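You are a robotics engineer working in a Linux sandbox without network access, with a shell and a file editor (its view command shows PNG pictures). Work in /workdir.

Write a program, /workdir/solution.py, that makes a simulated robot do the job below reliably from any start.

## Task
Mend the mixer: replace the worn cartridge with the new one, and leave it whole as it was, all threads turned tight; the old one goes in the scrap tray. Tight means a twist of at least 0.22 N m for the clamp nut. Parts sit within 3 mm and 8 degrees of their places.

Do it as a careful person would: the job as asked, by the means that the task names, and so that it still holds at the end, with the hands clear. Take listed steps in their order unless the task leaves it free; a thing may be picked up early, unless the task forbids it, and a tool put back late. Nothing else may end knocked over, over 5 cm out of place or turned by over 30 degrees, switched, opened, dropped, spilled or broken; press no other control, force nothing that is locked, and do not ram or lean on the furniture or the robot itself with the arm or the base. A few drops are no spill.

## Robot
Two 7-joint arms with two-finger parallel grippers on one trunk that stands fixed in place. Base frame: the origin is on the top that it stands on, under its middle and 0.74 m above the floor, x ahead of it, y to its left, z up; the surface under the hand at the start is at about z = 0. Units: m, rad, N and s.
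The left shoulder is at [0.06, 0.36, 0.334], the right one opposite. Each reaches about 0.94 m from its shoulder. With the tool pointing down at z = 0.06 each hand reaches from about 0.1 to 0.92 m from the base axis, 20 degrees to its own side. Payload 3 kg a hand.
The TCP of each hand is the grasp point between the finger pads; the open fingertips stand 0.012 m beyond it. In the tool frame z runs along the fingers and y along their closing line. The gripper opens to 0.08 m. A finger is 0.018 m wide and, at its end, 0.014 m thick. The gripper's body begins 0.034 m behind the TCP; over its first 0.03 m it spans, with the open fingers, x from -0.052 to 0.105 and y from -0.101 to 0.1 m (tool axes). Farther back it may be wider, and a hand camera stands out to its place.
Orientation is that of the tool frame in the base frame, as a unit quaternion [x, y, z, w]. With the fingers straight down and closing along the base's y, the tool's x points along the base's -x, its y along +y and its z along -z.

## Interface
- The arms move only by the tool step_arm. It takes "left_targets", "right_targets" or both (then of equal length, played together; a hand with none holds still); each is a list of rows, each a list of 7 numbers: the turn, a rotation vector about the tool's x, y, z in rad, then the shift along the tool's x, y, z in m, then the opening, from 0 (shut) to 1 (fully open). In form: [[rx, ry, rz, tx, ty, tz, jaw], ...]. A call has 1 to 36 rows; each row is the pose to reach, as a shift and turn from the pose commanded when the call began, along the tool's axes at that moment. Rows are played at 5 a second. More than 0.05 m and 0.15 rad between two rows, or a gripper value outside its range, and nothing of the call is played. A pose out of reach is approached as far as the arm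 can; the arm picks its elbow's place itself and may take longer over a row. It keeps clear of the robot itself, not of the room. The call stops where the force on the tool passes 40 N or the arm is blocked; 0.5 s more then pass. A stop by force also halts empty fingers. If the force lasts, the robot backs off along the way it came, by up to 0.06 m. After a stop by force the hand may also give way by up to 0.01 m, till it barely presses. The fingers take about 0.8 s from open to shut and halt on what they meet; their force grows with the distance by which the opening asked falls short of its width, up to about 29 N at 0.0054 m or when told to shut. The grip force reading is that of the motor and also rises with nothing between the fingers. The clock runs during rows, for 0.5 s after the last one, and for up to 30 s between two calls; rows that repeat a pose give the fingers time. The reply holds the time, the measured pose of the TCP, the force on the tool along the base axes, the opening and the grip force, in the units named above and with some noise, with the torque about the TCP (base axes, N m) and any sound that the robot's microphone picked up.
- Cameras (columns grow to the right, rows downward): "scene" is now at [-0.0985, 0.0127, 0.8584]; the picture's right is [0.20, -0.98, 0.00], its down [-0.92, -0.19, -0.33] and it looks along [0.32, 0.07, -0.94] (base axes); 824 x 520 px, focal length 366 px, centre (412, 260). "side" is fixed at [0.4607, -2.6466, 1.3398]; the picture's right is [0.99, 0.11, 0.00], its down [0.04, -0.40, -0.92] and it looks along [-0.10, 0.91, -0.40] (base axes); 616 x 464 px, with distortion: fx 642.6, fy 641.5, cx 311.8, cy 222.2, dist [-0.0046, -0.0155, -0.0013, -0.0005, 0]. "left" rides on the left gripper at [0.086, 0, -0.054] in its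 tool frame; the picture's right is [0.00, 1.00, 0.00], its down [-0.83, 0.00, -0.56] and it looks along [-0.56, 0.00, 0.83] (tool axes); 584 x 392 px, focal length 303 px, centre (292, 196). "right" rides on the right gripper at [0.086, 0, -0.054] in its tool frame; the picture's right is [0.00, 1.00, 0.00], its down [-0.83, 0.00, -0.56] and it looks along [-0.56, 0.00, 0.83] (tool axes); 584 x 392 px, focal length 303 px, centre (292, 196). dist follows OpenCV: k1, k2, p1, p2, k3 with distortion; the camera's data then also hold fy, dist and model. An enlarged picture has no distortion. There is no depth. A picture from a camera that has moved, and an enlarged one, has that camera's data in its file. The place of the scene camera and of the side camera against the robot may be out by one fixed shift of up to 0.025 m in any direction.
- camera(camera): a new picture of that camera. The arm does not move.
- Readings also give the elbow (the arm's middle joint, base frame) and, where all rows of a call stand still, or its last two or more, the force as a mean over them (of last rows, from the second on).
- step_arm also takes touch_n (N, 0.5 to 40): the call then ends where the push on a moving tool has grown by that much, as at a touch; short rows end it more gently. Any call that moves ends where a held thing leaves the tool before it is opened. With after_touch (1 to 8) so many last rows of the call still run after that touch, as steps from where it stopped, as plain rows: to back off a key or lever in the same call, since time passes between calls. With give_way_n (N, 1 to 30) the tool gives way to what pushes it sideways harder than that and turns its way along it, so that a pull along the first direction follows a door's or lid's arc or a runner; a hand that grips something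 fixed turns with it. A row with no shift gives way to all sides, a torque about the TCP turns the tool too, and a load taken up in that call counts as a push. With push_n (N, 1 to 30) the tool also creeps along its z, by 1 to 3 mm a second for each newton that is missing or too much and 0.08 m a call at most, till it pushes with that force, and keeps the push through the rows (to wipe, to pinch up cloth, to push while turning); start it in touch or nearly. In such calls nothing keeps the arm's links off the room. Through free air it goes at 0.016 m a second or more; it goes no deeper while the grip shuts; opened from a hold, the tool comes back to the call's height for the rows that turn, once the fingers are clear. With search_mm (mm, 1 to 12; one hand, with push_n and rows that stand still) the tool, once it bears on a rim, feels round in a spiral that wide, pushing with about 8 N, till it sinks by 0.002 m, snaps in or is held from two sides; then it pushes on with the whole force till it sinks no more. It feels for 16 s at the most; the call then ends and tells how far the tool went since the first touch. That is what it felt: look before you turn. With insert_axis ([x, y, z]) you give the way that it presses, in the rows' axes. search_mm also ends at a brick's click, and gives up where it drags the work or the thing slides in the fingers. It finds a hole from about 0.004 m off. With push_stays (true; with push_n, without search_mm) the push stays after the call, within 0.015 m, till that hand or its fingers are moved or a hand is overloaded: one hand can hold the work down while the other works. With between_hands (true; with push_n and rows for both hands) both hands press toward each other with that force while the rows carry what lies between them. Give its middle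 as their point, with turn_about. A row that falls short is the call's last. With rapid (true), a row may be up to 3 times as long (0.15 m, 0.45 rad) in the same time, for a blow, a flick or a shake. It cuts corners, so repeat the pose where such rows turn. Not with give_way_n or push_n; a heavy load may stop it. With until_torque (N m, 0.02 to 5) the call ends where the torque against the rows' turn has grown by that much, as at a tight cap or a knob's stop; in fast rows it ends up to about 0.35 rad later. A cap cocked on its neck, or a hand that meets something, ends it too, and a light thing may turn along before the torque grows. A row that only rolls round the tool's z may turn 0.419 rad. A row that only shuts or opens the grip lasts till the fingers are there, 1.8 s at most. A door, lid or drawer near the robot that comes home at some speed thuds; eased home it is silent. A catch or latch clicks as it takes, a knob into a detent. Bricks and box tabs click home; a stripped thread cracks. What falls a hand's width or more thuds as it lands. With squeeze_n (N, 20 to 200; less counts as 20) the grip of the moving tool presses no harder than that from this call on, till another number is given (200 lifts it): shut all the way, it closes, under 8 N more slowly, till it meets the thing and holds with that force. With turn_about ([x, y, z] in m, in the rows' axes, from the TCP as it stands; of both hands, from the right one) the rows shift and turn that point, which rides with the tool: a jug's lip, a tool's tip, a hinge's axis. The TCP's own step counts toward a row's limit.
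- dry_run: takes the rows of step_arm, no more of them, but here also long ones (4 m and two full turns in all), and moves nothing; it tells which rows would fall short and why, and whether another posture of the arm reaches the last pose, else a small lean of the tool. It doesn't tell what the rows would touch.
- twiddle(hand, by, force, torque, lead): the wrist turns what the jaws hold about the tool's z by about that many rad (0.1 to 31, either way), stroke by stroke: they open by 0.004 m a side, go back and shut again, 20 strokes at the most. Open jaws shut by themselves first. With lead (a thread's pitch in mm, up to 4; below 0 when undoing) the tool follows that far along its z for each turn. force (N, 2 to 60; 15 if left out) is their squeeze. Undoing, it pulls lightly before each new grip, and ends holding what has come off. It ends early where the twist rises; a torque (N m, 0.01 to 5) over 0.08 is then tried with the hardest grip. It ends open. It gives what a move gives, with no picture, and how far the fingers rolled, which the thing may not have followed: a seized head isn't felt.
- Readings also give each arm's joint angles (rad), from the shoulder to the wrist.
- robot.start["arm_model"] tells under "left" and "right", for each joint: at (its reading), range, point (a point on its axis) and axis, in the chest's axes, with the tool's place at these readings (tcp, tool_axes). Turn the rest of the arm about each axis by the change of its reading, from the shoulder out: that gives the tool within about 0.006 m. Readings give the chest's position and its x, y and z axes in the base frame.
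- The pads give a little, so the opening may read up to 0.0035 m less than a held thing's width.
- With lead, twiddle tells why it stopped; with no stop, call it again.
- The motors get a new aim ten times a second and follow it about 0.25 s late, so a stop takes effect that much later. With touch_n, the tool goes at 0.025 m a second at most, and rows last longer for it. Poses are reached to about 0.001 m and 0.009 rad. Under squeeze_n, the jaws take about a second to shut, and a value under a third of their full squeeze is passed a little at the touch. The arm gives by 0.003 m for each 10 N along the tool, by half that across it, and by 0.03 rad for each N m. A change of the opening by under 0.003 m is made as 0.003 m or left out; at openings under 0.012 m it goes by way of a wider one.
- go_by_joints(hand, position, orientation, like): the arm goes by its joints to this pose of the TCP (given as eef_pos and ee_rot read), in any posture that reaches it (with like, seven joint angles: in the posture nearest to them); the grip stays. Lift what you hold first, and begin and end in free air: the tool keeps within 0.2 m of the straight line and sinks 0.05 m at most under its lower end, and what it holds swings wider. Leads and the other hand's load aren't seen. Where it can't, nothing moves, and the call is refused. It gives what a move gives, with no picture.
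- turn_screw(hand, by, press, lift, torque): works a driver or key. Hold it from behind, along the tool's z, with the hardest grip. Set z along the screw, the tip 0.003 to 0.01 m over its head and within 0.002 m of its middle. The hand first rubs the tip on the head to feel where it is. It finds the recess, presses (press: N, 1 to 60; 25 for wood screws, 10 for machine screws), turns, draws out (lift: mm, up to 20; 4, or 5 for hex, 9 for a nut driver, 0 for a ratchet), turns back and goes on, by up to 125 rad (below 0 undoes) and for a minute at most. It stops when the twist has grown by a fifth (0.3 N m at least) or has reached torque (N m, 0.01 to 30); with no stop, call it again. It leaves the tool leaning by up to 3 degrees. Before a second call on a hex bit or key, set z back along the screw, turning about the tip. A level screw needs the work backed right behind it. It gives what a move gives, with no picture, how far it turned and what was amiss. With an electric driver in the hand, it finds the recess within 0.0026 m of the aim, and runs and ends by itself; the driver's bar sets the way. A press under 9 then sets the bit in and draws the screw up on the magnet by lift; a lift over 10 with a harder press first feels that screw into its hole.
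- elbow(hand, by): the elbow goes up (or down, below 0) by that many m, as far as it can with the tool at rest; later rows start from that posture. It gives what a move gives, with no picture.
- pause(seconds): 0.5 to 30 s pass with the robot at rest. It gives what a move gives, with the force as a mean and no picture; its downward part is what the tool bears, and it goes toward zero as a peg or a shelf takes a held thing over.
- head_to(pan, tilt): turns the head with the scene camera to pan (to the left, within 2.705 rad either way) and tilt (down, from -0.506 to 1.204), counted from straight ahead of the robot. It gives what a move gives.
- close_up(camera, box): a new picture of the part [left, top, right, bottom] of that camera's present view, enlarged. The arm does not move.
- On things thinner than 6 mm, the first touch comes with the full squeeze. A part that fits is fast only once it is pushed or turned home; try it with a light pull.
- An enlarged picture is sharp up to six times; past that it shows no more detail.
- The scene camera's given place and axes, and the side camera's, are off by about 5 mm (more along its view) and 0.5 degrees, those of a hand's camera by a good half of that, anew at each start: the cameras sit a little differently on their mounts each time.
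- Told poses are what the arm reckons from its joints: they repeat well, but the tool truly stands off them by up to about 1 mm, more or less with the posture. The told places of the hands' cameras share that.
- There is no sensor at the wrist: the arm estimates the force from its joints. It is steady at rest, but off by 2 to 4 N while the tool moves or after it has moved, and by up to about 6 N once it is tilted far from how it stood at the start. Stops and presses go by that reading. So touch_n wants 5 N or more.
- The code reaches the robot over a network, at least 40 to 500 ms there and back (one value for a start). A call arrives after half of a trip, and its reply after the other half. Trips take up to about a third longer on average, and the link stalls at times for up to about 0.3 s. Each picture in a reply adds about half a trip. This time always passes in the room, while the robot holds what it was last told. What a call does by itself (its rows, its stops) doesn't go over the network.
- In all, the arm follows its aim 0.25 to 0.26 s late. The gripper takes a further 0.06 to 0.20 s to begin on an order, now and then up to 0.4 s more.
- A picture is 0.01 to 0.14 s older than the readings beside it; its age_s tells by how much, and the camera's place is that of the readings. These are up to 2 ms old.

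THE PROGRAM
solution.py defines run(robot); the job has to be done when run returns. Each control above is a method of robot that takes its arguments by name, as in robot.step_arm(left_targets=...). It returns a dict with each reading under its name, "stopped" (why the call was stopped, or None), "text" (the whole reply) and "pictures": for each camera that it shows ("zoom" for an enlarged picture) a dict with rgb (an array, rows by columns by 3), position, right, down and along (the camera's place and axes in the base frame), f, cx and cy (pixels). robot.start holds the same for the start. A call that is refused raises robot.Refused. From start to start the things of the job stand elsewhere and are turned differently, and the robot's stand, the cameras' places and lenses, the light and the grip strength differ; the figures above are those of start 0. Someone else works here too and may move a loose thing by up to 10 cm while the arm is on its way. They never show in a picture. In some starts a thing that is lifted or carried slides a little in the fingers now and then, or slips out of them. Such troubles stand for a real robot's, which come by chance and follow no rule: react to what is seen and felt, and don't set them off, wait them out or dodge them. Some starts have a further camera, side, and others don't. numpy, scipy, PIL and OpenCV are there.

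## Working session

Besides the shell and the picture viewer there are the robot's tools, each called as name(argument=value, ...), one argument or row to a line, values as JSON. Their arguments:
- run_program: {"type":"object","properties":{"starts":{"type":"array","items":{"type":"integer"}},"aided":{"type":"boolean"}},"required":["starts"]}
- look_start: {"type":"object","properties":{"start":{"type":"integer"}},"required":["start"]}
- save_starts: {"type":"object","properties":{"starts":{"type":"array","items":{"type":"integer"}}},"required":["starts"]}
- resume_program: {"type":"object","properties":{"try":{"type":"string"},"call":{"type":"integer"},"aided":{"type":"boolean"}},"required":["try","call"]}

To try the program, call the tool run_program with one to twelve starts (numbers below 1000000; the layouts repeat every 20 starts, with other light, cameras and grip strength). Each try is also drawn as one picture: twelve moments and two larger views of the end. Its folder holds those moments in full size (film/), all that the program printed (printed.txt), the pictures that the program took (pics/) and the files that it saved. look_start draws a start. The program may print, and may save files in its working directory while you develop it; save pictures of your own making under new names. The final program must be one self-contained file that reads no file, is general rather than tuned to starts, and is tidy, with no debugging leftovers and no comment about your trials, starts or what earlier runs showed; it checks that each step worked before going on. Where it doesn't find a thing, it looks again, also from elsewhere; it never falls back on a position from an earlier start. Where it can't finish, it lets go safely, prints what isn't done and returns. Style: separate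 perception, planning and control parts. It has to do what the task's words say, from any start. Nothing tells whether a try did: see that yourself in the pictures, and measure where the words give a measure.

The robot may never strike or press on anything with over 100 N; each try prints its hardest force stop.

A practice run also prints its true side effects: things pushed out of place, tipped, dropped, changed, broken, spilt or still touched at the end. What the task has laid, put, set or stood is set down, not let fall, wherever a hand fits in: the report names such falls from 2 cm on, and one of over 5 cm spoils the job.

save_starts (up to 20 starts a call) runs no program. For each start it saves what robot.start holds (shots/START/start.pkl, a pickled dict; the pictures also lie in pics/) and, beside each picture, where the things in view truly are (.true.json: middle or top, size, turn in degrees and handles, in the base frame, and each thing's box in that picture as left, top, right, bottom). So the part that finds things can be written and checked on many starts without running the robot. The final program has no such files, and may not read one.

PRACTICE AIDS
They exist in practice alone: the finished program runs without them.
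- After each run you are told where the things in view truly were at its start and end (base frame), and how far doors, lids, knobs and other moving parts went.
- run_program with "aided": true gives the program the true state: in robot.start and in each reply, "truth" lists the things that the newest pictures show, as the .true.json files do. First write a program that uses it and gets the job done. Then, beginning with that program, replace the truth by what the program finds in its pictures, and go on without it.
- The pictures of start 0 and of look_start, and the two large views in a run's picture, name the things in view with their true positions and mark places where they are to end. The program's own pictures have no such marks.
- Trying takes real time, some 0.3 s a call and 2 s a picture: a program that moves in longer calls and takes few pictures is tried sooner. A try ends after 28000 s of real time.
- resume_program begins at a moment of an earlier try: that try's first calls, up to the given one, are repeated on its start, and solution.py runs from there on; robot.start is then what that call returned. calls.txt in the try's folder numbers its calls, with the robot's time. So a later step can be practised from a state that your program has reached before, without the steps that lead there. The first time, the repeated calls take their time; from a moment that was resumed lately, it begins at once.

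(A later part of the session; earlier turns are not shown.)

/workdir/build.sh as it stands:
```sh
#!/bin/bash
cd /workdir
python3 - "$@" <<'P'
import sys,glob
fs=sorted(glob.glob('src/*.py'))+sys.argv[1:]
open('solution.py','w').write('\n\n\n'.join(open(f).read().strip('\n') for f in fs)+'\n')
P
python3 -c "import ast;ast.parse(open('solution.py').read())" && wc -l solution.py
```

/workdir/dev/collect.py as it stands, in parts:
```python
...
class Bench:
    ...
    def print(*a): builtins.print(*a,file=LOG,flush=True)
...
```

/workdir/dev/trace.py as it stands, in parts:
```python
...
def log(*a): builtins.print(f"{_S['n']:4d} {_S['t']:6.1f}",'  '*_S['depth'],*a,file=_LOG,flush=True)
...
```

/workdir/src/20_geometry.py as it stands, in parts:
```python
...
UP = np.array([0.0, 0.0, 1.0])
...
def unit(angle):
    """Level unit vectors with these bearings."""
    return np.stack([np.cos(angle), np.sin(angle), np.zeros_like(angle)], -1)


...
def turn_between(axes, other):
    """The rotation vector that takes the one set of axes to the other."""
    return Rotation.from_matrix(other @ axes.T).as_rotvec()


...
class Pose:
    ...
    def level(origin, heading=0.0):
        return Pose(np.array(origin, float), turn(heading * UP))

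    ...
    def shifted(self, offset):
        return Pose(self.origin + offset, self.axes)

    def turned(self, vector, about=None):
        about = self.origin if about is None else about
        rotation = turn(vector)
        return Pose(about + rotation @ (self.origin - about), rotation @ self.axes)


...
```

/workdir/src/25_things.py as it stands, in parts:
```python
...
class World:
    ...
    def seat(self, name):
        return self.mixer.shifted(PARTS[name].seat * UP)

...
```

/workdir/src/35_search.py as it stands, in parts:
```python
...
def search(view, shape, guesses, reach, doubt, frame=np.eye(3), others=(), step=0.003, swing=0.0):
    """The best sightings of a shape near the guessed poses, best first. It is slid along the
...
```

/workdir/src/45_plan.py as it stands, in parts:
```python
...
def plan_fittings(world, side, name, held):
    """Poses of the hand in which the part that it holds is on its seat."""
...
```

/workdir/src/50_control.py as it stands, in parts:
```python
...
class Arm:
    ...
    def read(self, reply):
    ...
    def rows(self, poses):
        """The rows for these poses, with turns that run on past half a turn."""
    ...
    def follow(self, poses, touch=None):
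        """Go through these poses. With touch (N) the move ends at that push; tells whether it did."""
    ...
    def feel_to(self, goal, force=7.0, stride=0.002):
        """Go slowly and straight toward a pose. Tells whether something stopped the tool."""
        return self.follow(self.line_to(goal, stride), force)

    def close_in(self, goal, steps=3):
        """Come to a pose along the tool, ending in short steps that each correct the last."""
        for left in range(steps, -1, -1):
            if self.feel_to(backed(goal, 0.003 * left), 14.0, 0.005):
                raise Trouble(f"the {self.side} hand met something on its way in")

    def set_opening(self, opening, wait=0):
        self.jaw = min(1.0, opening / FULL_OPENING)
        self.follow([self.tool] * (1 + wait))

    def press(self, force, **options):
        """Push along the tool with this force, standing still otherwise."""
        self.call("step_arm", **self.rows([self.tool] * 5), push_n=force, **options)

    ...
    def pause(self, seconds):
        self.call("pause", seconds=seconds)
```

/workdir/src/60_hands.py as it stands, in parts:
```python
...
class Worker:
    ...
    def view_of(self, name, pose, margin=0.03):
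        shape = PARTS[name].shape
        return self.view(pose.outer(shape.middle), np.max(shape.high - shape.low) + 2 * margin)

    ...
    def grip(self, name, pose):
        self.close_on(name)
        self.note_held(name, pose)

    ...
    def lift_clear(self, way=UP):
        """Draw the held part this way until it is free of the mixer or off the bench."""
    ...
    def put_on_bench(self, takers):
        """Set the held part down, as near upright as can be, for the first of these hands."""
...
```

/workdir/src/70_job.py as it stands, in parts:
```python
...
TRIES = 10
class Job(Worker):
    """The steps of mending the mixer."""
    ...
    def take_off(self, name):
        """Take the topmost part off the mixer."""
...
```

```bash
cd /workdir && n=$(grep -n "does not snap" runs/040_start97/log.txt | head -1 | cut -d: -f1); sed -n "$((n-24)),$((n+36))p" runs/040_start97/log.txt | grep -v dry_run | cut -c1-250
```

```text
 322  715.3        . twiddle   fingers rolled: 2.409 [282.3 150.1 110.3] [-1.1, -1.4, -0.9] q 0.96 0.38 0.19
 327  731.4        . twiddle   fingers rolled: 2.409 [282.1 150.1 109. ] [-1.4, -1.4, -0.4] q 0.96 0.39 0.19
 332  758.7        . twiddle   fingers rolled: 2.409 [282.4 150.3 109.7] [-2.4, -0.7, -0.9] q 0.85 0.4 0.3
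 336  777.6        . twiddle  the twist at the wrist rose to the torque asked for fingers rolled: 0.0 [281.8 150.2 110.7] [-0.8, -0.4, -1.5] q 0.52 0.47 0.62
 340  793.5        . twiddle  the twist at the wrist rose to the torque asked for fingers rolled: 0.0 [281.6 150.3 110.4] [-1.7, -0.8, -1.5] q 0.52 0.47 0.62
 343  796.8    = measure_on_mixer nut m0.57 at[282.  150.2  91.2] tilt 0 ERR[-0.   0.2 -0.8] (true tilt 0)
 343  796.8  > fit sleeve
 343  796.8    > pick_up sleeve
 345  802.3      > unwind
 347  807.5        . go_by_joints   [139.3  59.2 329.9] [-1.9, -2.9, 0.7] q 1.39 -0.36 -0.0
 349  810.7      = go right [139.5  59.6  18.3] twist,pitch,roll [12.  0. -0.] q 1.30 0.14 0.07
 350  810.7      = find_again sleeve m0.52(0.52,1.00,1.00) at[139.6  59.8   0.5] tilt 0 ERR[-0.4 -0.2  0.5] (true tilt 0)
 358  824.7      = find_in_hand m0.45(0.47,1.00,0.59)
 358  824.7      = check_hold sleeve [ 0.5 -0.1 17.9] lean 0.1 o 0.0545 at[139.6  59.6  79.5] tilt 0 ERR[-0.4 -0.4 -0.5] (true tilt 0)
 358  824.7    > insert sleeve
 360  828.3      = go right [282.  150.7 171.4] twist,pitch,roll [-4. -0.  0.] q 1.22 0.26 -0.06
 361  828.3      = find_in_hand m0.46(0.47,1.00,0.59)
 361  828.3      = check_hold sleeve [ 0.5 -0.1 18. ] lean 0.1 o 0.0545 at[282.1 150.  152.9] tilt 0 ERR[ 0.1  0.  -0.1] (true tilt 0)
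 365  836.8      . step_arm {'touch_n': 7.0} TOUCH [282.3 150.6 106.8] [-2.3, -3.7, 1.3] q 1.2 0.39 -0.04
 366  838.5      . step_arm {'push_n': 17}  [282.4 150.6 106.5] [-3.1, -4.0, 16.0] q 1.2 0.39 -0.04
 367  840.1      . step_arm {'push_n': 24}  [282.3 150.7 105.9] [-2.3, -3.1, 24.1] q 1.2 0.39 -0.04
 368  841.8      . step_arm {'push_n': 30}  [282.3 150.8 105.9] [-3.1, -2.2, 30.4] q 1.2 0.39 -0.04
 370  848.0      . step_arm {'push_n': 28}  [282.8 151.  105.9] [-0.7, -0.3, 27.0] q 1.16 0.39 -0.0
 371  864.9      . step_arm {'push_n': 30, 'search_mm': 2}  [282.8 150.2 106. ] [1.7, 0.9, 6.0] q 1.14 0.38 0.01
 371  864.9      !! insert the cover sleeve does not snap home
 371  864.9  > recover
 375  872.5    = find_in_hand m0.48(0.50,1.00,0.59)
 375  872.5    = check_hold sleeve [ 0.5 -0.  17.7] lean 0.1 o 0.0541 at[280.1 148.9 155.4] tilt 2 ERR[ 0.1 -0.1  0.4] (true tilt 1)
 375  872.5    > put_on_bench
 377  876.6      = go right [140.1  60.5  17.7] twist,pitch,roll [ 4. -0.  0.] q 1.22 0.15 0.15
 378  876.6      = find_in_hand m0.47(0.49,1.00,0.59)
 378  876.6      = check_hold sleeve [ 0.6  0.  17.8] lean 0.1 o 0.0541 at[139.5  60.3  80.3] tilt 0 ERR[-0.5  0.3  0.3] (true tilt 1)
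 379  876.6      = is_bare True
 381  883.6      . step_arm {'touch_n': 7.0} TOUCH [140.   60.8  18.1] [-0.8, -3.6, 1.3] q 1.31 0.41 0.05
 384  886.9      = find_again sleeve m0.53(0.53,1.00,1.00) at[139.8  59.9   0.1] tilt 0 ERR[-0.2 -0.1  0.1] (true tilt 0)
 384  886.9  > fit sleeve
 384  886.9    > pick_up sleeve
 386  889.0      = go right [139.8  59.9  18.1] twist,pitch,roll [11.  0.  0.] q 1.25 0.14 0.13
 387  889.0      = find_again sleeve m0.51(0.51,1.00,1.00) at[139.8  59.8   0.4] tilt 0 ERR[-0.2 -0.2  0.4] (true tilt 0)
 395  902.9      = find_in_hand m0.42(0.43,1.00,0.60)
 395  902.9      = check_hold sleeve [ 0.  -0.1 18.5] lean -0.2 o 0.0541 at[139.4  59.3  80.1] tilt 0 ERR[-0.6 -0.7  0.1] (true tilt 0)
 395  902.9    > insert sleeve
 397  906.5      = go right [281.8 150.3 172. ] twist,pitch,roll [-3.  0. -0.] q 1.13 0.25 0.03
 398  906.5      = find_in_hand m0.50(0.51,1.00,0.60)
 398  906.5      = check_hold sleeve [-0.  -0.1 18.6] lean -0.2 o 0.0541 at[282.7 150.5 154.4] tilt 0 ERR[-0.3 -0.5  0.4] (true tilt 1)
 402  912.5      . step_arm {'touch_n': 7.0} TOUCH [282.1 150.6 131.2] [-1.5, -2.0, 0.2] q 1.12 0.33 0.04
 403  912.5      = find_in_hand m0.50(0.51,1.00,0.60)
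 403  912.5      = check_hold sleeve [-0.  -0.2 18.7] lean -0.2 o 0.0541 at[282.3 150.4 112.5] tilt 0 ERR[ 0.3 -0.6 -0.5] (true tilt 0)
 404  919.9      . step_arm {'push_n': 9.0, 'search_mm': 4} stopped in row 5 (right hand): it sank and bears again, or is held from two sides; the commanded pose is now t [282.  149.  107.7] [-3.0, -1.5, 1.0] q 1.11 0.38 0.04
 405  921.2      . step_arm {'touch_n': 7.0} TOUCH [282.2 149.3 107.6] [-3.1, -2.2, 1.6] q 1.11 0.38 0.04
 406  922.8      . step_arm {'push_n': 17}  heard: snap [281.9 149.6 106.2] [-2.4, -4.2, 15.5] q 1.11 0.38 0.04
 407  924.4      . step_arm {'push_n': 30}  [281.9 149.6 106.2] [-0.6, -3.8, 29.0] q 1.11 0.38 0.05
 409  927.0      PRESS_ON sleeve [-1.5, -5.8, 33.7] [281.9 149.6 106.1]
 412  930.9    = measure_on_mixer sleeve m0.57 at[281.8 149.3  88.3] tilt 0 ERR[-0.2 -0.7  0.3] (true tilt 0)
 412  930.9  > fit lever
 412  930.9    > pick_up lever
 414  935.4      = go right [300.4   0.4  15.8] twist,pitch,roll [52.  0.  0.] q 1.02 0.16 -0.03
 415  935.4      = find_again lever m0.64(0.64,0.99,0.91) at[300.5   0.3  -0.3] tilt 0 ERR[-0.2 -0.3 -0.3] dh -0.5 (true tilt 0)
 423  949.3      = find_in_hand m0.47(0.47,1.00,0.76)
 423  949.3      = check_hold lever [ 0.5  0.2 16. ] lean -0.0 o 0.0479 at[300.9  -1.1  80.5] tilt 0 ERR[ 0.1 -0.1 -0.5] dh 0.3 (true tilt 1)
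 423  949.3    > insert lever
```

```bash
cd /workdir && python3 - <<'EOF'
import glob,re
for f in sorted(glob.glob('runs/040*/log.txt')+glob.glob('runs/039*/log.txt')+glob.glob('runs/038*/log.txt')+glob.glob('runs/032_start59/log.txt')):
    cur=None
    for l in open(f):
        m=re.search(r'> (\w+) ?(\w*)',l)
        if m and m[1] in('insert','fit','recover','finish'):
            if cur and len(cur)>2: print(*cur)
            cur=[f.split('/')[1].replace('_start','/')] if m[1]=='insert' and m[2]=='sleeve' else None
        if cur is None: continue
        m=re.search(r'check_hold sleeve \[(.*?)\]',l)
        if m: h=float(m[1].split()[2]); cur.append('h%.1f'%h)
        m=re.search(r"\. step_arm \{(.*?)\}(.*?)\[([-\d. ]+)\] \[(.*?)\]",l)
        if m:
            z=float(m[3].split()[2]); k=re.findall(r'[\d.]+',m[1])[0]
            cur.append(('s' if 'search' in m[1] else 'T' if 'touch' in m[1] else 'p')+k.split('.')[0]+':%.1f'%(z-h)+('*' if 'snap' in l else ''))
EOF
```

```text
032/59 h18.3 T7:89.0 p15:88.5 p22:88.5 p30:88.5 p30:88.5
032/59 h17.8 T7:89.4 p15:89.1 p22:89.1 p30:89.1 p30:89.1
032/59 h18.5 T7:88.7 p15:88.3 p22:88.3 p30:88.3 p30:88.3
032/59 h18.8 T7:88.5 p15:87.9 p22:87.9 p30:87.9 p30:87.9
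032/59 h18.6 T7:89.1 p15:88.8 p22:88.1 p30:88.1 p30:88.1
032/59 h18.3 T7:113.0 h18.2 s9:89.2 T7:89.1 p15:88.6 p22:88.4 p30:88.4 p30:88.4
032/59 h18.7 T7:88.7 p15:88.4 p22:88.0 p30:88.0 p30:88.0
032/59 h18.8 T7:89.4 p15:88.0 p22:88.0 p30:88.0*
038/60 h18.6 T7:88.9 p17:87.9*
038/63 h18.2 T7:88.9 p17:88.6 p24:87.7*
038/65 h19.1 T7:88.8 p17:87.3*
038/68 h18.1 T7:89.2 p17:87.7*
038/70 h18.4 T7:89.2 p17:88.1*
039/80 h18.1 T7:89.8 p17:88.3*
039/81 h16.0 T7:113.8 h16.0 s9:90.0 T7:90.0 p17:89.6 p24:89.5 p30:89.5 p28:89.6*
039/82 h19.1 T7:113.1 h19.0 s9:88.9 T7:88.8 p17:88.4 p24:87.7*
039/83 h18.2 T7:89.3 p17:89.0 p24:87.9*
039/84 h18.9 T7:88.9 p17:87.8*
039/85 h18.6 T7:112.9 h18.0 s9:89.1 T7:89.2 p17:88.0*
039/86 h18.2 T7:89.0 p17:87.8*
039/87 h19.2 T7:88.7 p17:87.5*
039/88 h19.0 T7:112.5 h18.6 s9:89.0 T7:89.1 p17:88.9 p24:87.9*
039/89 h18.4 T7:113.7 h18.5 s9:89.0 T7:89.0 p17:87.9*
039/90 h17.6 T7:89.5 p17:89.2 p24:88.2 p30:88.2 p28:88.3*
039/91 h19.1 T7:88.5 p17:87.2*
040/100 h18.6 T7:88.8 p17:87.7* p30:87.6
040/101 h19.9 T7:113.3 h20.0 s9:88.6 T7:88.6 p17:88.3 p24:87.3* p30:87.3
040/107 h19.6 T7:88.2 p17:86.8* p30:86.8
040/111 h18.2 T7:89.0 p17:87.7* p30:87.7
040/92 h18.5 T7:114.2 h18.9 s9:89.1 T7:89.1 p17:87.6* p30:87.6
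040/93 h19.3 T7:88.4 p17:87.4* p30:87.4
040/94 h18.6 T7:113.6 h19.1 s9:89.2 T7:89.2 p17:88.2* p30:88.1
040/95 h18.3 T7:88.6 p17:87.4* p30:87.3
040/96 h18.1 T7:112.6 h18.1 s9:88.7 T7:88.6 p17:88.3 p24:87.8 p30:87.8 p28:87.7* p30:87.7
040/97 h18.0 T7:88.8 p17:88.5 p24:87.9 p30:87.9 p28:87.9 s30:88.0
040/97 h18.6 T7:112.6 h18.7 s9:89.0 T7:88.9 p17:87.5* p30:87.5
040/98 h18.9 T7:88.7 p17:87.5* p30:87.5
040/99 h19.5 T7:88.2 p17:87.2* p30:87.2
```

```bash
cd /workdir && cat dev/p_snap.py; ls runs | grep -E '^03[3-7]'; ls runs/040_start97; sed -n 366,372p runs/040_start97/calls.txt | cut -c1-300
```

```text
def _ramp(job,name,tag,give):
    arm=job.arm; out=[f'touch {(arm.tool.origin*1000).round(1)}']
    def go(label,poses,**o):
        if 'snap' not in arm.sounds:
            rep=arm.robot.step_arm(**arm.rows(poses),**o); arm.read(rep); out.append(f"{label} {(arm.tool.origin*1000).round(1)} {np.round(rep['right_contact_force'])}")
    o=dict(give_way_n=2) if give else {}
    for force in (17,24,30): go(force,[arm.tool]*5,push_n=force,**o)
    go('circle',[arm.tool.shifted(.0015*unit(a)) for a in headings(12)]+[arm.tool],push_n=24)
    go('search',[arm.tool]*5,push_n=26,search_mm=2)
    go('twist',[arm.tool.turned(a*UP) for a in .16*np.sin(np.linspace(0,6.28,21))],push_n=24)
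    builtins.print(tag,give,'snap' in arm.sounds,*out)
    arm.follow([arm.tool.shifted(.006*UP)]*2)
def _steps(self):
    yield 'b',self.get_bearings
    yield 'l',partial(self.set_aside,'lever')
    def test(name):
        world,arm=self.world,self.arm
        self.take_off(name); home=arm.tool.axes
        for m in range(12):
            seated=min((mv.tool for mv in plan_fittings(world,arm.side,name,self.held)),key=lambda t: np.linalg.norm(turn_between(t.axes,home)))
            arm.sounds=''; self.slide_on(name,seated.shifted(0*UP)) if 0 else None
            arm.feel_to(seated.shifted(.036*UP),10,.004); arm.feel_to(seated.shifted(.032*UP),10,.004)
            if arm.feel_to(seated.shifted(.012*UP)): arm.press(9.0,search_mm=4,); builtins.print('searched')
            else:
                off=.0016*unit(1.0+(m//2)*np.pi/3); arm.feel_to(seated.shifted(.008*UP+off)); arm.feel_to(seated.shifted(-.004*UP+off))
            _ramp(self,name,m//2,m%2)
            for k in range(3):
                try:
                    arm.set_opening(.075); arm.close_in(Pose(world.seat(name).origin+.018*UP,home),steps=1); self.grip(name,world.seat(name)); self.lift_clear(); break
                except Slipped: builtins.print('slip'); arm.pause(1.5)
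        self.put_on_bench(['right'])
    yield 's',partial(test,'sleeve')
Job.steps=_steps; TRIES=1
033_start53
033_start59
034_start59
035_start59
036_start59
037_start59
calls.txt
film
film.png
log.txt
pics
printed.txt
rec.pkl
solution.py
366 838.5 s step_arm
367 840.1 s step_arm
368 841.8 s step_arm
369 843.2 s step_arm
370 848.0 s step_arm
371 864.9 s step_arm
372 867.0 s pause
```

```bash
cd /workdir && for d in runs/03[3-7]*; do echo "## $d"; grep -E "PROBE|TRY|snap|SNAP" $d/log.txt | cut -c1-190 | head -24; done | head -120
```

```text
## runs/033_start53
  43   84.4  . step_arm {'push_n': 25}  heard: snap [282.7 150.4 139.5] [-5.3, -12.6, 24.9] q 1.06 0.32 0.1
  55  104.0  . step_arm {'push_n': 22}  heard: snap [282.3 150.2 138.5] [-0.1, -1.5, 19.5] q 1.05 0.32 0.11
  67  123.5  . step_arm {'push_n': 22}  heard: snap [282.4 150.  138.6] [1.2, 2.4, 20.3] q 1.04 0.32 0.12
  79  143.0  . step_arm {'push_n': 22}  heard: snap [282.  150.1 138.7] [6.3, 11.1, 20.9] q 1.03 0.31 0.13
## runs/033_start59
  47   94.5  . step_arm {'push_n': 28}  heard: snap [282.3   0.5 139.1] [-6.9, -10.2, 26.1] q 0.93 0.01 0.09
  59  115.7  . step_arm {'push_n': 22}  heard: snap [282.    0.5 139.4] [-4.5, -1.0, 20.9] q 0.92 0.01 0.1
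  72  138.6  . step_arm {'push_n': 25}  heard: snap [282.2   0.6 139.3] [0.6, 5.8, 25.1] q 0.9 0.01 0.12
  84  159.8  . step_arm {'push_n': 22}  heard: snap [281.9   0.5 139.2] [7.3, 10.6, 21.0] q 0.89 0.0 0.13
## runs/034_start59
  45   90.2  . step_arm {'push_n': 22}  heard: snap [282.5   0.8 138.9] [-2.1, -5.1, 20.9] q 0.94 0.01 0.08
  76  146.8  . step_arm {'push_n': 16}  heard: snap [282.1   0.6 106.6] [-4.0, -0.9, 15.2] q 0.84 0.11 0.17
  88  169.8  . step_arm {'push_n': 16}  heard: snap [282.    0.6 106.7] [-0.8, -1.4, 13.6] q 0.83 0.11 0.18
 100  195.1  . step_arm {'push_n': 16}  heard: snap [282.1   0.5 106.7] [-2.3, -4.6, 17.6] q 0.81 0.11 0.2
 111  220.7  . step_arm {'push_n': 13}  heard: snap [282.    0.5 106.5] [-2.1, -4.6, 12.2] q 0.8 0.11 0.21
 123  243.8  . step_arm {'push_n': 16}  heard: snap [281.9   0.4 106.7] [-0.4, 0.5, 15.2] q 0.78 0.11 0.22
 138  274.5  . step_arm {'push_n': 13}  heard: snap [282.1   0.5 106.6] [-3.2, 0.0, 11.1] q 0.78 0.11 0.22
 150  297.4  . step_arm {'push_n': 16}  heard: snap [282.    0.4 106.8] [-6.6, -9.2, 15.3] q 0.77 0.11 0.24
 163  322.4  . step_arm {'push_n': 16}  heard: snap [282.1   0.5 106.8] [0.1, -1.9, 16.0] q 0.77 0.11 0.24
 174  343.8  . step_arm {'push_n': 13}  heard: snap [282.    0.4 106.9] [-5.2, -3.4, 10.8] q 0.75 0.11 0.26
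## runs/035_start59
  62  121.5  . step_arm {'push_n': 13}  heard: snap [282.5   0.7 106.5] [-2.1, -0.1, 11.3] q 0.92 0.11 0.1
  76  146.8  . step_arm {'push_n': 13}  heard: snap [282.2   0.6 106.8] [-4.2, -1.5, 11.8] q 0.83 0.11 0.18
## runs/036_start59
  63  123.7  . step_arm {'push_n': 17}  heard: snap [282.    0.5 106.8] [-0.7, -2.0, 16.0] q 0.92 0.11 0.09
  82  158.9  . step_arm {'push_n': 17}  heard: snap [282.3   0.6 106.7] [-1.1, -1.5, 15.9] q 0.84 0.11 0.17
  98  186.6  . step_arm {'push_n': 17}  heard: snap [282.    0.5 106.9] [-1.6, -2.9, 16.4] q 0.75 0.11 0.25
 114  214.2  . step_arm {'push_n': 17}  heard: snap [282.    0.5 106.7] [-1.6, -3.0, 16.7] q 0.68 0.11 0.32
 130  241.6  . step_arm {'push_n': 17}  heard: snap [282.    0.5 106.6] [-1.8, -1.9, 15.7] q 0.61 0.12 0.39
 146  269.2  . step_arm {'push_n': 17}  heard: snap [281.8   0.1 106.7] [-0.6, -1.9, 15.9] q 0.54 0.12 0.45
 162  297.2  . step_arm {'push_n': 17}  heard: snap [282.1   0.3 106.5] [-0.6, 1.0, 15.1] q 0.47 0.13 0.52
 178  324.9  . step_arm {'push_n': 17}  heard: snap [281.5   0.1 106.9] [-2.6, -2.4, 18.1] q 0.41 0.13 0.57
 194  352.5  . step_arm {'push_n': 17}  heard: snap [281.8   0.2 106.4] [-1.0, 0.8, 15.3] q 0.34 0.13 0.64
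 208  376.7  . step_arm {'touch_n': 7.0} TOUCH heard: snap [282.7   0.5 106.4] [0.4, -2.4, 0.2] q 0.27 0.15 0.7
 226  408.1  . step_arm {'touch_n': 7.0} TOUCH heard: snap [282.2   0.4 106.8] [-0.6, -2.2, -1.2] q 0.2 0.16 0.77
 245  441.0  . step_arm {'push_n': 13}  heard: snap [282.3   0.2 106.4] [-1.2, -2.4, 10.2] q 0.08 0.18 0.87
 261  469.1  . step_arm {'push_n': 17}  heard: snap [282.6   0.6 106.4] [-1.3, -1.0, 15.8] q -0.05 0.22 0.98
 276  495.1  . step_arm {'push_n': 13}  heard: snap [282.2   0.3 106.3] [-1.9, -4.1, 13.4] q -0.15 0.26 1.07
 291  520.5  . step_arm {'push_n': 13}  heard: snap [282.2   0.4 106.4] [0.2, -2.8, 14.5] q -0.11 0.24 1.03
 305  545.1  . step_arm {'touch_n': 7.0} TOUCH heard: snap [281.9  -0.4 105.8] [-1.2, 0.8, -2.6] q -1.0 -0.24 2.1
 325  579.0  . step_arm {'push_n': 9.0, 'search_mm': 4} stopped in row 5 (right hand): it sank and bears again, or is held from two sides; the commanded pose is now t heard: snap [282.   -0.
## runs/037_start59
  61  120.5  . step_arm {'push_n': 17}  heard: snap [282.    0.5 106.5] [-8.2, -8.7, 18.7] q 0.92 0.11 0.09
  75  144.8  . step_arm {'push_n': 17}  heard: snap [282.1   0.9 106.7] [-0.1, -1.5, 14.3] q 0.9 0.11 0.12
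  89  168.9  . step_arm {'push_n': 17}  heard: snap [282.1   0.7 106.7] [-0.8, -11.2, 18.3] q 0.88 0.11 0.13
 103  192.9  . step_arm {'push_n': 17}  heard: snap [282.6   0.9 106.7] [-4.3, -2.0, 17.4] q 0.87 0.11 0.14
 117  216.7  . step_arm {'push_n': 17}  heard: snap [282.1   0.6 106.8] [2.5, -7.3, 16.7] q 0.85 0.11 0.16
 131  240.9  . step_arm {'push_n': 17}  heard: snap [282.8   1.2 106.8] [-0.3, -4.0, 17.3] q 0.83 0.11 0.18
 143  267.8  . step_arm {'push_n': 9.0, 'search_mm': 4} stopped in row 5 (right hand): it sank and bears again, or is held from two sides; the commanded pose is now t heard: snap [281.8   0.
```

```bash
cd /workdir && cat > dev/p_tilt.py <<'EOF'
def _tilt(arm): return (np.degrees(-arm.tool.axes[:2,2])).round(1)
def _ramp(job,tag,give):
    arm=job.arm; z0=arm.tool.origin[2]; out=[f'T {(arm.tool.origin*1000).round(1)} {_tilt(arm)}']
    def go(label,poses,**o):
        if not arm.heard_it_latch:
            rep=arm.robot.step_arm(**arm.rows(poses),**o); arm.read(rep); out.append(f"| {label} {(z0-arm.tool.origin[2])*1000:.1f} {_tilt(arm)} tq{np.round(rep['right_wrist_torque'][:2],2).tolist()}")
    o=dict(give_way_n=2) if give else {}
    for force in (17,24,30): go(force,[arm.tool]*5,push_n=force,**o)
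    foot=arm.tool.origin-.018*UP
    go('rock',[arm.tool.turned(.03*min(1,k/3,(16-k)/3)*unit(k*np.pi/5),foot) for k in range(1,17)],push_n=26)
    go('twist',[arm.tool.turned(a*UP) for a in .4*np.sin(np.linspace(0,6.28,21))],push_n=26)
    builtins.print(tag,'give' if give else 'stiff','SNAP' if arm.heard_it_latch else 'none',*out)
    arm.follow([arm.tool.shifted(.006*UP)]*2)
def _steps(self):
    yield 'b',self.get_bearings
    yield 'l',partial(self.set_aside,'lever')
    def test(name):
        world,arm=self.world,self.arm
        self.take_off(name); home=arm.tool.axes
        for deg,way,give in [(0,0,1),(.7,0,1),(.7,1,1),(1.4,0,1),(1.4,1,1),(1.4,2,1),(1.4,3,1),(1.4,0,0),(1.4,1,0),(2.2,0,1),(2.2,1,1),(2.2,2,0),(2.2,3,0)]:
            seated=min((mv.tool for mv in plan_fittings(world,arm.side,name,self.held)),key=lambda t: np.linalg.norm(turn_between(t.axes,home)))
            arm.sounds=''
            arm.feel_to(seated.shifted(.036*UP),10,.004); arm.feel_to(seated.shifted(.032*UP),10,.004)
            if arm.feel_to(seated.shifted(.008*UP)): arm.press(9.0,search_mm=4,); builtins.print('searched'); arm.feel_to(arm.tool.shifted(.006*UP))
            tilted=seated.turned(np.radians(deg)*seated.axes[:,way%2]*(1 if way<2 else -1),seated.origin-.005*UP)
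            arm.feel_to(tilted.shifted(.007*UP)); arm.feel_to(tilted.shifted(.005*UP)); arm.feel_to(tilted.shifted(-.004*UP))
            _ramp(self,f'{deg} {"xyXY"[way]}',give)
            for k in range(3):
                try:
                    arm.set_opening(.075); arm.close_in(Pose(world.seat(name).origin+.018*UP,home),steps=1); self.grip(name,world.seat(name)); self.lift_clear(); break
                except Slipped: builtins.print('slip'); arm.pause(1.5)
        self.put_on_bench(['right'])
    yield 's',partial(test,'sleeve')
Job.steps=_steps; TRIES=1
EOF
./build.sh dev/trace.py dev/p_tilt.py; grep -n "def turned" -A8 src/20_geometry.py; grep -E "measure_on_mixer|twiddle.*torque" runs/032_start59/log.txt | cut -c1-170
```

```text
2497 solution.py
62:    def turned(self, vector, about=None):
63-        about = self.origin if about is None else about
64-        rotation = turn(vector)
65-        return Pose(about + rotation @ (self.origin - about), rotation @ self.axes)
66-
67-
68-def crossing(starts, rays, low, high):
69-    """Where rays enter and leave a box, as shares of their length."""
70-    rays = np.where(np.abs(rays) < 1e-9, 1e-9, rays)
 156  406.4      . twiddle  the twist at the wrist rose to the torque asked for fingers rolled: -0.803 [283.4   0.5 113.4] [0.6, -0.1, 0.7] q 0.84 0.09 0.17
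 160  424.6      . twiddle  the twist at the wrist rose to the torque asked for fingers rolled: -0.192 [282.6   0.9 110.8] [0.0, 0.3, -0.7] q 0.79 0.1 0.22
 169  466.9      . twiddle  the twist at the wrist rose to the torque asked for fingers rolled: -0.122 [281.2   0.5 110.1] [0.1, 0.6, 1.1] q 0.76 0.1 0.25
 521 1243.9    = measure_on_mixer new m0.57 at[282.1   0.3  66.7] tilt 0 ERR[ 0.6  0.4 -1.3] dh 1.1 (true tilt 0)
 546 1289.0    = measure_on_mixer ring m0.39 at[282.3   0.5  99.6] tilt 0 ERR[ 0.3  0.5 -0.4] (true tilt 0)
 611 1471.5        . twiddle  the twist at the wrist rose to the torque asked for fingers rolled: 1.85 [282.2   0.4 109.9] [0.0, -0.5, 0.0] q 0.57 0.11 0.43
 615 1490.3        . twiddle  the twist at the wrist rose to the torque asked for fingers rolled: 0.017 [282.    0.7 110.9] [-0.1, -0.7, 0.1] q 0.43 0.11 0.56
 618 1494.1    = measure_on_mixer nut m0.55 at[282.2   0.5  90.6] tilt 0 ERR[ 0.2  0.5 -1.4] (true tilt 0)
1009 2199.5    = measure_on_mixer sleeve m0.63 at[282.3   0.6  88.3] tilt 0 ERR[-0.7 -0.4  0.3] (true tilt 0)
1033 2242.2    = measure_on_mixer lever m0.63 at[282.4   0.4 123. ] tilt 0 ERR[0.6 0.9 0. ] dh 0.6 (true tilt 0)
```

run_program(
  starts=[97,96],
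  aided=true,
)

```text
start 97: the program ran to its end; ended at 535 s after 294 calls; force stops 0; side effects: none; picture: runs/041_start97/film.png
truly, at the start (base frame, m): new cartridge middle [0.348, 0.272, 0.036], turned 10.0 degrees; cover sleeve middle [0.282, 0.15, 0.104], turned -90.0 degrees; mixer lever middle [0.252, 0.15, 0.139], turned -90.0 degrees; scrap tray top [0.218, -0.137, 0.004], turned -66.0 degrees; mixer leaflet middle [0.511, 0.029, 0.133], turned -82.0 degrees
truly, at the end (base frame, m): new cartridge middle [0.348, 0.272, 0.036], turned 10.0 degrees; clamp nut middle [0.282, 0.15, 0.103], turned -90.0 degrees; cover sleeve middle [0.139, 0.06, 0.016], turned -75.0 degrees; mixer lever middle [0.27, -0.003, 0.016], turned -86.0 degrees; worn cartridge middle [0.281, 0.15, 0.104], turned -88.0 degrees; scrap tray middle [0.218, -0.137, 0.014], turned -66.0 degrees; mixer leaflet middle [0.511, 0.029, 0.133], turned -82.0 degrees
tq[0.06, -0.16]
0.7 x give SNAP T [282.3 150.4 107.2] [-0.5  0.2] | 17 1.5 [-0.3 -0.1] tq[0.22, -0.16]
0.7 y give SNAP T [282.  150.5 107.8] [ 0.5 -0.3] | 17 1.1 [ 0.3 -0.2] tq[0.19, -0.2]
1.4 x give SNAP T [281.9 150.6 107.5] [-1.1  0.7] | 17 1.8 [-0.9  0.3] tq[0.46, 0.05]
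1.4 y give none T [282.3 150.9 106.3] [1.3 0.1] | 17 0.4 [ 0.8 -0.1] tq[0.41, -0.25] | 24 0.5 [ 0.5 -0.2] tq[0.33, -0.26] | 30 0.5 [ 0.5 -0.3] tq[0.28, -0.2] | rock 0.5 [ 0.5 -0.1] tq[0.3, -0.24] | twist 0.5 [ 0.3 -0.5] tq[0.3, -0.14]
1.4 X give none T [282.3 150.3 106.4] [ 0.4 -1.9] | 17 0.4 [ 0.2 -1.9] tq[0.08, -0.04] | 24 0.7 [-0.1 -1.9] tq[0.08, -0.05] | 30 0.7 [-0.1 -2. ] tq[0.08, -0.03] | rock 0.7 [-0. -2.] tq[0.22, -0.02] | twist 0.7 [-0.1 -2.2] tq[0.02, -0.11]
1.4 Y give none T [281.7 149.9 106. ] [-1.1 -1. ] | 17 0.2 [-1.1 -1.3] tq[0.0, 0.05] | 24 0.3 [-1.2 -1.4] tq[0.03, 0.15] | 30 0.3 [-1.3 -1.4] tq[0.0, 0.19] | rock 0.3 [-1.3 -1.3] tq[0.11, -0.07] | twist 0.3 [-1.4 -1.5] tq[0.07, -0.09]
searched
1.4 x stiff none T [281.9 150.6 106.3] [-0.9  1.1] | 17 0.4 [-1.1  1. ] tq[0.27, -0.14] | 24 0.5 [-1.   0.8] tq[0.29, -0.14] | 30 0.5 [-1.1  0.7] tq[0.3, -0.11] | rock 0.5 [-1.  1.] tq[0.58, 0.02] | twist 0.5 [-0.9  0.8] tq[0.24, -0.08]
1.4 y stiff none T [282.2 150.8 106.2] [0.4 0. ] | 17 0.2 [ 0.1 -0.3] tq[0.14, -0.19] | 24 0.3 [ 0.  -0.4] tq[0.12, -0.2] | 30 0.3 [ 0.  -0.4] tq[0.11, -0.17] | rock 0.3 [ 0.2 -0.3] tq[0.1, 0.03] | twist 0.3 [ 0.2 -0.2] tq[0.29, -0.07]
2.2 x give none T [282.1 150.8 106.5] [-1.5  1.2] | 17 0.4 [-1.6  0.8] tq[0.39, -0.03] | 24 0.5 [-1.7  0.6] tq[0.38, -0.01] | 30 0.7 [-1.7  0.4] tq[0.37, 0.02] | rock 0.7 [-1.7  0.6] tq[0.21, -0.02] | twist 0.7 [-1.5  0.2] tq[0.37, 0.13]
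2.2 y give none T [282.1 150.2 106.2] [1.8 1. ] | 17 0.5 [1.2 0.7] tq[0.11, -0.16] | 24 0.4 [1.1 0.4] tq[0.14, -0.18] | 30 0.4 [1.  0.4] tq[0.12, -0.24] | rock 0.4 [1.  0.5] tq[0.33, -0.27] | twist 0.4 [1.2 0.2] tq[0.4, -0.15]
2.2 X stiff none T [281.5 149.9 106.4] [ 1.  -2.1] | 17 0.5 [ 0.7 -2.2] tq[0.29, -0.19] | 24 0.7 [ 0.7 -2. ] tq[0.18, -0.13] | 30 0.7 [ 0.6 -2.1] tq[0.15, -0.11] | rock 0.7 [ 1.1 -1.9] tq[-0.27, 0.04] | twist 0.7 [ 0.7 -2.2] tq[0.16, -0.2]
2.2 Y stiff none T [282.6 150.8 106.2] [-1.3 -0.8] | 17 0.3 [-1.2 -0.7] tq[0.02, -0.09] | 24 0.4 [-1.2 -0.7] tq[-0.02, -0.03] | 30 0.4 [-1.3 -0.8] tq[-0.03, -0.04] | rock 0.4 [-1.6 -1. ] tq[0.49, 0.18] | twist 0.5 [-1.8 -1. ] tq[0.06, -0.15]
The mixer is whole again, and the worn cartridge is in the scrap tray.
cpu 14 calls 294

start 96: the program ran to its end; ended at 510 s after 293 calls; force stops 0; side effects: none; picture: runs/041_start96/film.png
truly, at the start (base frame, m): new cartridge middle [0.075, -0.075, 0.036], turned 115.0 degrees; cover sleeve middle [0.282, 0.0, 0.104], turned -90.0 degrees; mixer lever middle [0.252, 0.0, 0.139], turned -90.0 degrees; scrap tray top [0.385, -0.144, 0.004], turned -105.0 degrees; mixer leaflet middle [0.614, 0.008, 0.133], turned -80.0 degrees
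truly, at the end (base frame, m): new cartridge middle [0.075, -0.075, 0.036], turned 115.0 degrees; clamp nut middle [0.282, 0.0, 0.103], turned -90.0 degrees; cover sleeve middle [0.28, 0.161, 0.016], turned -71.0 degrees; mixer lever middle [0.39, 0.058, 0.016], turned -85.0 degrees; worn cartridge middle [0.281, 0.0, 0.104], turned -88.0 degrees; scrap tray top [0.385, -0.144, 0.004], turned -105.0 degrees; scrap tray middle [0.385, -0.144, 0.014], turned -105.0 degrees; mixer leaflet middle [0.614, 0.008, 0.133], turned -80.0 degrees
0 x give SNAP T [282.   -0.  107.3] [-0.1 -0.1] | 17 0.3 [-0.1 -0.4] tq[-0.03, 0.03] | 24 1.2 [-0.2 -0.4] tq[-0.26, -0.02]
0.7 x give SNAP T [282.6   0.7 107.6] [0.  0.8] | 17 0.5 [-0.2  0.3] tq[-0.03, -0.04] | 24 1.7 [-0.1  0.2] tq[0.0, -0.03]
0.7 y give SNAP T [282.6   0.6 107.5] [0.5 0.5] | 17 0.4 [0.2 0.3] tq[-0.15, -0.25] | 24 1.6 [0.1 0.1] tq[-0.29, -0.21]
1.4 x give SNAP T [281.5   0.5 107.6] [-0.7  0.8] | 17 0.6 [-0.8  0.6] tq[0.04, -0.01] | 24 2.0 [-0.6  0.3] tq[-0.07, 0.02]
1.4 y give SNAP T [282.4   0.6 107.7] [1.2 0.4] | 17 0.9 [0.8 0.1] tq[0.08, -0.37] | 24 1.5 [0.7 0.2] tq[-0.08, -0.1]
1.4 X give SNAP T [282.   -0.1 107.6] [ 0.6 -1.3] | 17 0.7 [-0.3 -1.6] tq[-0.18, 0.02] | 24 1.9 [-0.5 -1.2] tq[0.06, -0.18]
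1.4 Y give none T [281.9   0.4 106.3] [-1.2 -1.2] | 17 0.4 [-1.2 -0.8] tq[-0.05, -0.11] | 24 0.5 [-1.4 -1.1] tq[-0.09, -0.11] | 30 0.5 [-1.3 -1.2] tq[-0.1, -0.09] | rock 0.4 [-1.5 -1.1] tq[-0.12, 0.24] | twist 0.4 [-1.4 -1. ] tq[-0.03, -0.06]
1.4 x stiff none T [282.    0.6 106.2] [-0.9  1.1] | 17 0.3 [-0.9  0.7] tq[-0.02, 0.02] | 24 0.4 [-0.9  0.7] tq[0.0, 0.02] | 30 0.5 [-0.8  0.5] tq[-0.01, 0.04] | rock 0.4 [-0.9  0.7] tq[0.03, 0.18] | twist 0.4 [-1.   0.7] tq[0.05, 0.02]
1.4 y stiff none T [282.4   0.6 106.2] [1.1 0.8] | 17 0.3 [0.7 0.4] tq[0.09, -0.17] | 24 0.4 [0.7 0.4] tq[0.12, -0.19] | 30 0.4 [0.6 0.4] tq[0.11, -0.18] | rock 0.4 [0.9 0.3] tq[-0.1, -0.1] | twist 0.4 [0.9 0.1] tq[0.12, -0.17]
2.2 x give none T [281.4   0.7 106.4] [-1.7  1.8] | 17 0.3 [-1.5  2. ] tq[-0.17, -0.04] | 24 0.4 [-1.5  1.7] tq[-0.15, -0.01] | 30 0.5 [-1.7  1.6] tq[-0.14, 0.0] | rock 0.4 [-1.4  1.6] tq[0.18, -0.05] | twist 0.4 [-1.3  1.3] tq[0.01, -0.17]
2.2 y give none T [282.4   0.9 106.5] [1.9 1.1] | 17 0.5 [1.6 0.8] tq[-0.1, 0.0] | 24 0.6 [1.3 0.5] tq[-0.05, -0.07] | 30 0.7 [1.2 0.4] tq[-0.07, -0.06] | rock 0.6 [1.4 0.5] tq[0.04, -0.09] | twist 0.7 [1.6 0.3] tq[-0.13, -0.26]
2.2 X stiff none T [281.7  -0.5 106.4] [ 0.8 -2. ] | 17 0.3 [ 0.7 -2.3] tq[-0.28, -0.01] | 24 0.4 [ 0.6 -2.2] tq[-0.31, -0.02] | 30 0.5 [ 0.5 -2.2] tq[-0.33, -0.01] | rock 0.5 [ 1.1 -2.3] tq[-0.33, -0.06] | twist 0.5 [ 0.3 -2.4] tq[-0.22, -0.22]
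2.2 Y stiff none T [282.5   0.7 106.4] [-2.  -0.8] | 17 0.5 [-2.  -0.8] tq[-0.04, 0.02] | 24 0.6 [-2.  -0.8] tq[-0.1, 0.06] | 30 0.6 [-2.1 -0.9] tq[-0.1, 0.08] | rock 0.7 [-1.8 -1.1] tq[-0.03, 0.07] | twist 0.7 [-2.1 -1. ] tq[-0.18, -0.03]
The mixer is whole again, and the worn cartridge is in the scrap tray.
cpu 15 calls 293
```

```bash
cd /workdir && cat > dev/p_tilt.py <<'EOF'
def _tilt(arm): return (np.degrees(-arm.tool.axes[:2,2])).round(1)
def _ramp(job,tag,level):
    arm=job.arm; out=[]
    for again in range(3):
        if arm.heard_it_latch: break
        if again:
            arm.follow([arm.tool.shifted(.005*UP)]); arm.follow([arm.tool.shifted(.004*UP)]*2)
            if again==2:
                up=Pose(arm.tool.origin,level.axes); arm.feel_to(up.shifted(-.001*UP),20); arm.feel_to(up,20)
            arm.feel_to(arm.tool.shifted(-.012*UP))
        z0=arm.tool.origin[2]; out.append(f'|| T {(arm.tool.origin*1000).round(1)} {_tilt(arm)}')
        for force in (17,26):
            if not arm.heard_it_latch:
                arm.press(force,give_way_n=2); out.append(f"{force}:{(z0-arm.tool.origin[2])*1000:.1f}")
    job.view_of('sleeve',job.world.seat('sleeve')); t=_S['truth']['sleeve']
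    print(tag,'SNAP' if arm.heard_it_latch else 'none',*out,'true',t['yaw'],t['tilt'],t['centre'],file=_OUT,flush=True)
    arm.follow([arm.tool.shifted(.006*UP)]*2)
_OUT=open('probe.txt','w')
def _steps(self):
    yield 'b',self.get_bearings
    yield 'l',partial(self.set_aside,'lever')
    def test(name):
        world,arm=self.world,self.arm
        self.take_off(name); home=arm.tool.axes
        for deg,way in [(2.2,0),(0,0),(2.2,1),(0,0),(1.4,3),(0,0),(1.4,2),(.7,3),(2.2,3),(0,0),(1.4,1),(0,0)]:
            seated=min((mv.tool for mv in plan_fittings(world,arm.side,name,self.held)),key=lambda t: np.linalg.norm(turn_between(t.axes,home)))
            arm.sounds=''
            arm.feel_to(seated.shifted(.036*UP),10,.004); arm.feel_to(seated.shifted(.032*UP),10,.004)
            if arm.feel_to(seated.shifted(.008*UP)): arm.press(9.0,search_mm=4,); print('searched',file=_OUT); arm.feel_to(arm.tool.shifted(.006*UP))
            tilted=seated.turned(np.radians(deg)*seated.axes[:,way%2]*(1 if way<2 else -1),seated.origin-.005*UP)
            arm.feel_to(tilted.shifted(.007*UP)); arm.feel_to(tilted.shifted(.005*UP)); arm.feel_to(tilted.shifted(-.004*UP))
            _ramp(self,f'{deg} {"xyXY"[way]}',seated)
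            for k in range(3):
                try:
                    arm.set_opening(.075); arm.close_in(Pose(world.seat(name).origin+.018*UP,home),steps=1); self.grip(name,world.seat(name)); self.lift_clear(); break
                except Slipped: print('slip',file=_OUT); arm.pause(1.5)
        self.put_on_bench(['right'])
    yield 's',partial(test,'sleeve')
Job.steps=_steps; TRIES=1
EOF
./build.sh dev/trace.py dev/p_tilt.py
```

```text
2502 solution.py
```

run_program(
  starts=[97,96],
  aided=true,
)

```text
start 97: the program ran to its end; ended at 577 s after 397 calls; force stops 0; side effects: none; picture: runs/042_start97/film.png
truly, at the start (base frame, m): new cartridge middle [0.348, 0.272, 0.036], turned 10.0 degrees; cover sleeve middle [0.282, 0.15, 0.104], turned -90.0 degrees; mixer lever middle [0.252, 0.15, 0.139], turned -90.0 degrees; scrap tray top [0.218, -0.137, 0.004], turned -66.0 degrees; mixer leaflet middle [0.511, 0.029, 0.133], turned -82.0 degrees
truly, at the end (base frame, m): new cartridge middle [0.348, 0.272, 0.036], turned 10.0 degrees; clamp nut middle [0.282, 0.15, 0.103], turned -89.0 degrees; cover sleeve middle [0.14, 0.06, 0.016], turned -72.0 degrees; mixer lever middle [0.27, -0.003, 0.016], turned -85.0 degrees; worn cartridge middle [0.281, 0.15, 0.104], turned -90.0 degrees; scrap tray middle [0.218, -0.137, 0.014], turned -66.0 degrees; mixer leaflet middle [0.511, 0.029, 0.133], turned -82.0 degrees
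The mixer is whole again, and the worn cartridge is in the scrap tray.
cpu 15 calls 397

start 96: the program ran to its end; ended at 522 s after 356 calls; force stops 0; side effects: none; picture: runs/042_start96/film.png
truly, at the start (base frame, m): new cartridge middle [0.075, -0.075, 0.036], turned 115.0 degrees; cover sleeve middle [0.282, 0.0, 0.104], turned -90.0 degrees; mixer lever middle [0.252, 0.0, 0.139], turned -90.0 degrees; scrap tray top [0.385, -0.144, 0.004], turned -105.0 degrees; mixer leaflet middle [0.614, 0.008, 0.133], turned -80.0 degrees
truly, at the end (base frame, m): new cartridge middle [0.075, -0.075, 0.036], turned 115.0 degrees; clamp nut middle [0.282, 0.0, 0.103], turned -90.0 degrees; cover sleeve middle [0.28, 0.16, 0.016], turned -68.0 degrees; mixer lever middle [0.391, 0.057, 0.016], turned -85.0 degrees; worn cartridge middle [0.28, 0.0, 0.104], turned -90.0 degrees; scrap tray top [0.385, -0.144, 0.004], turned -105.0 degrees; scrap tray middle [0.385, -0.144, 0.014], turned -105.0 degrees; mixer leaflet middle [0.614, 0.008, 0.133], turned -80.0 degrees
The mixer is whole again, and the worn cartridge is in the scrap tray.
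cpu 15 calls 356
```

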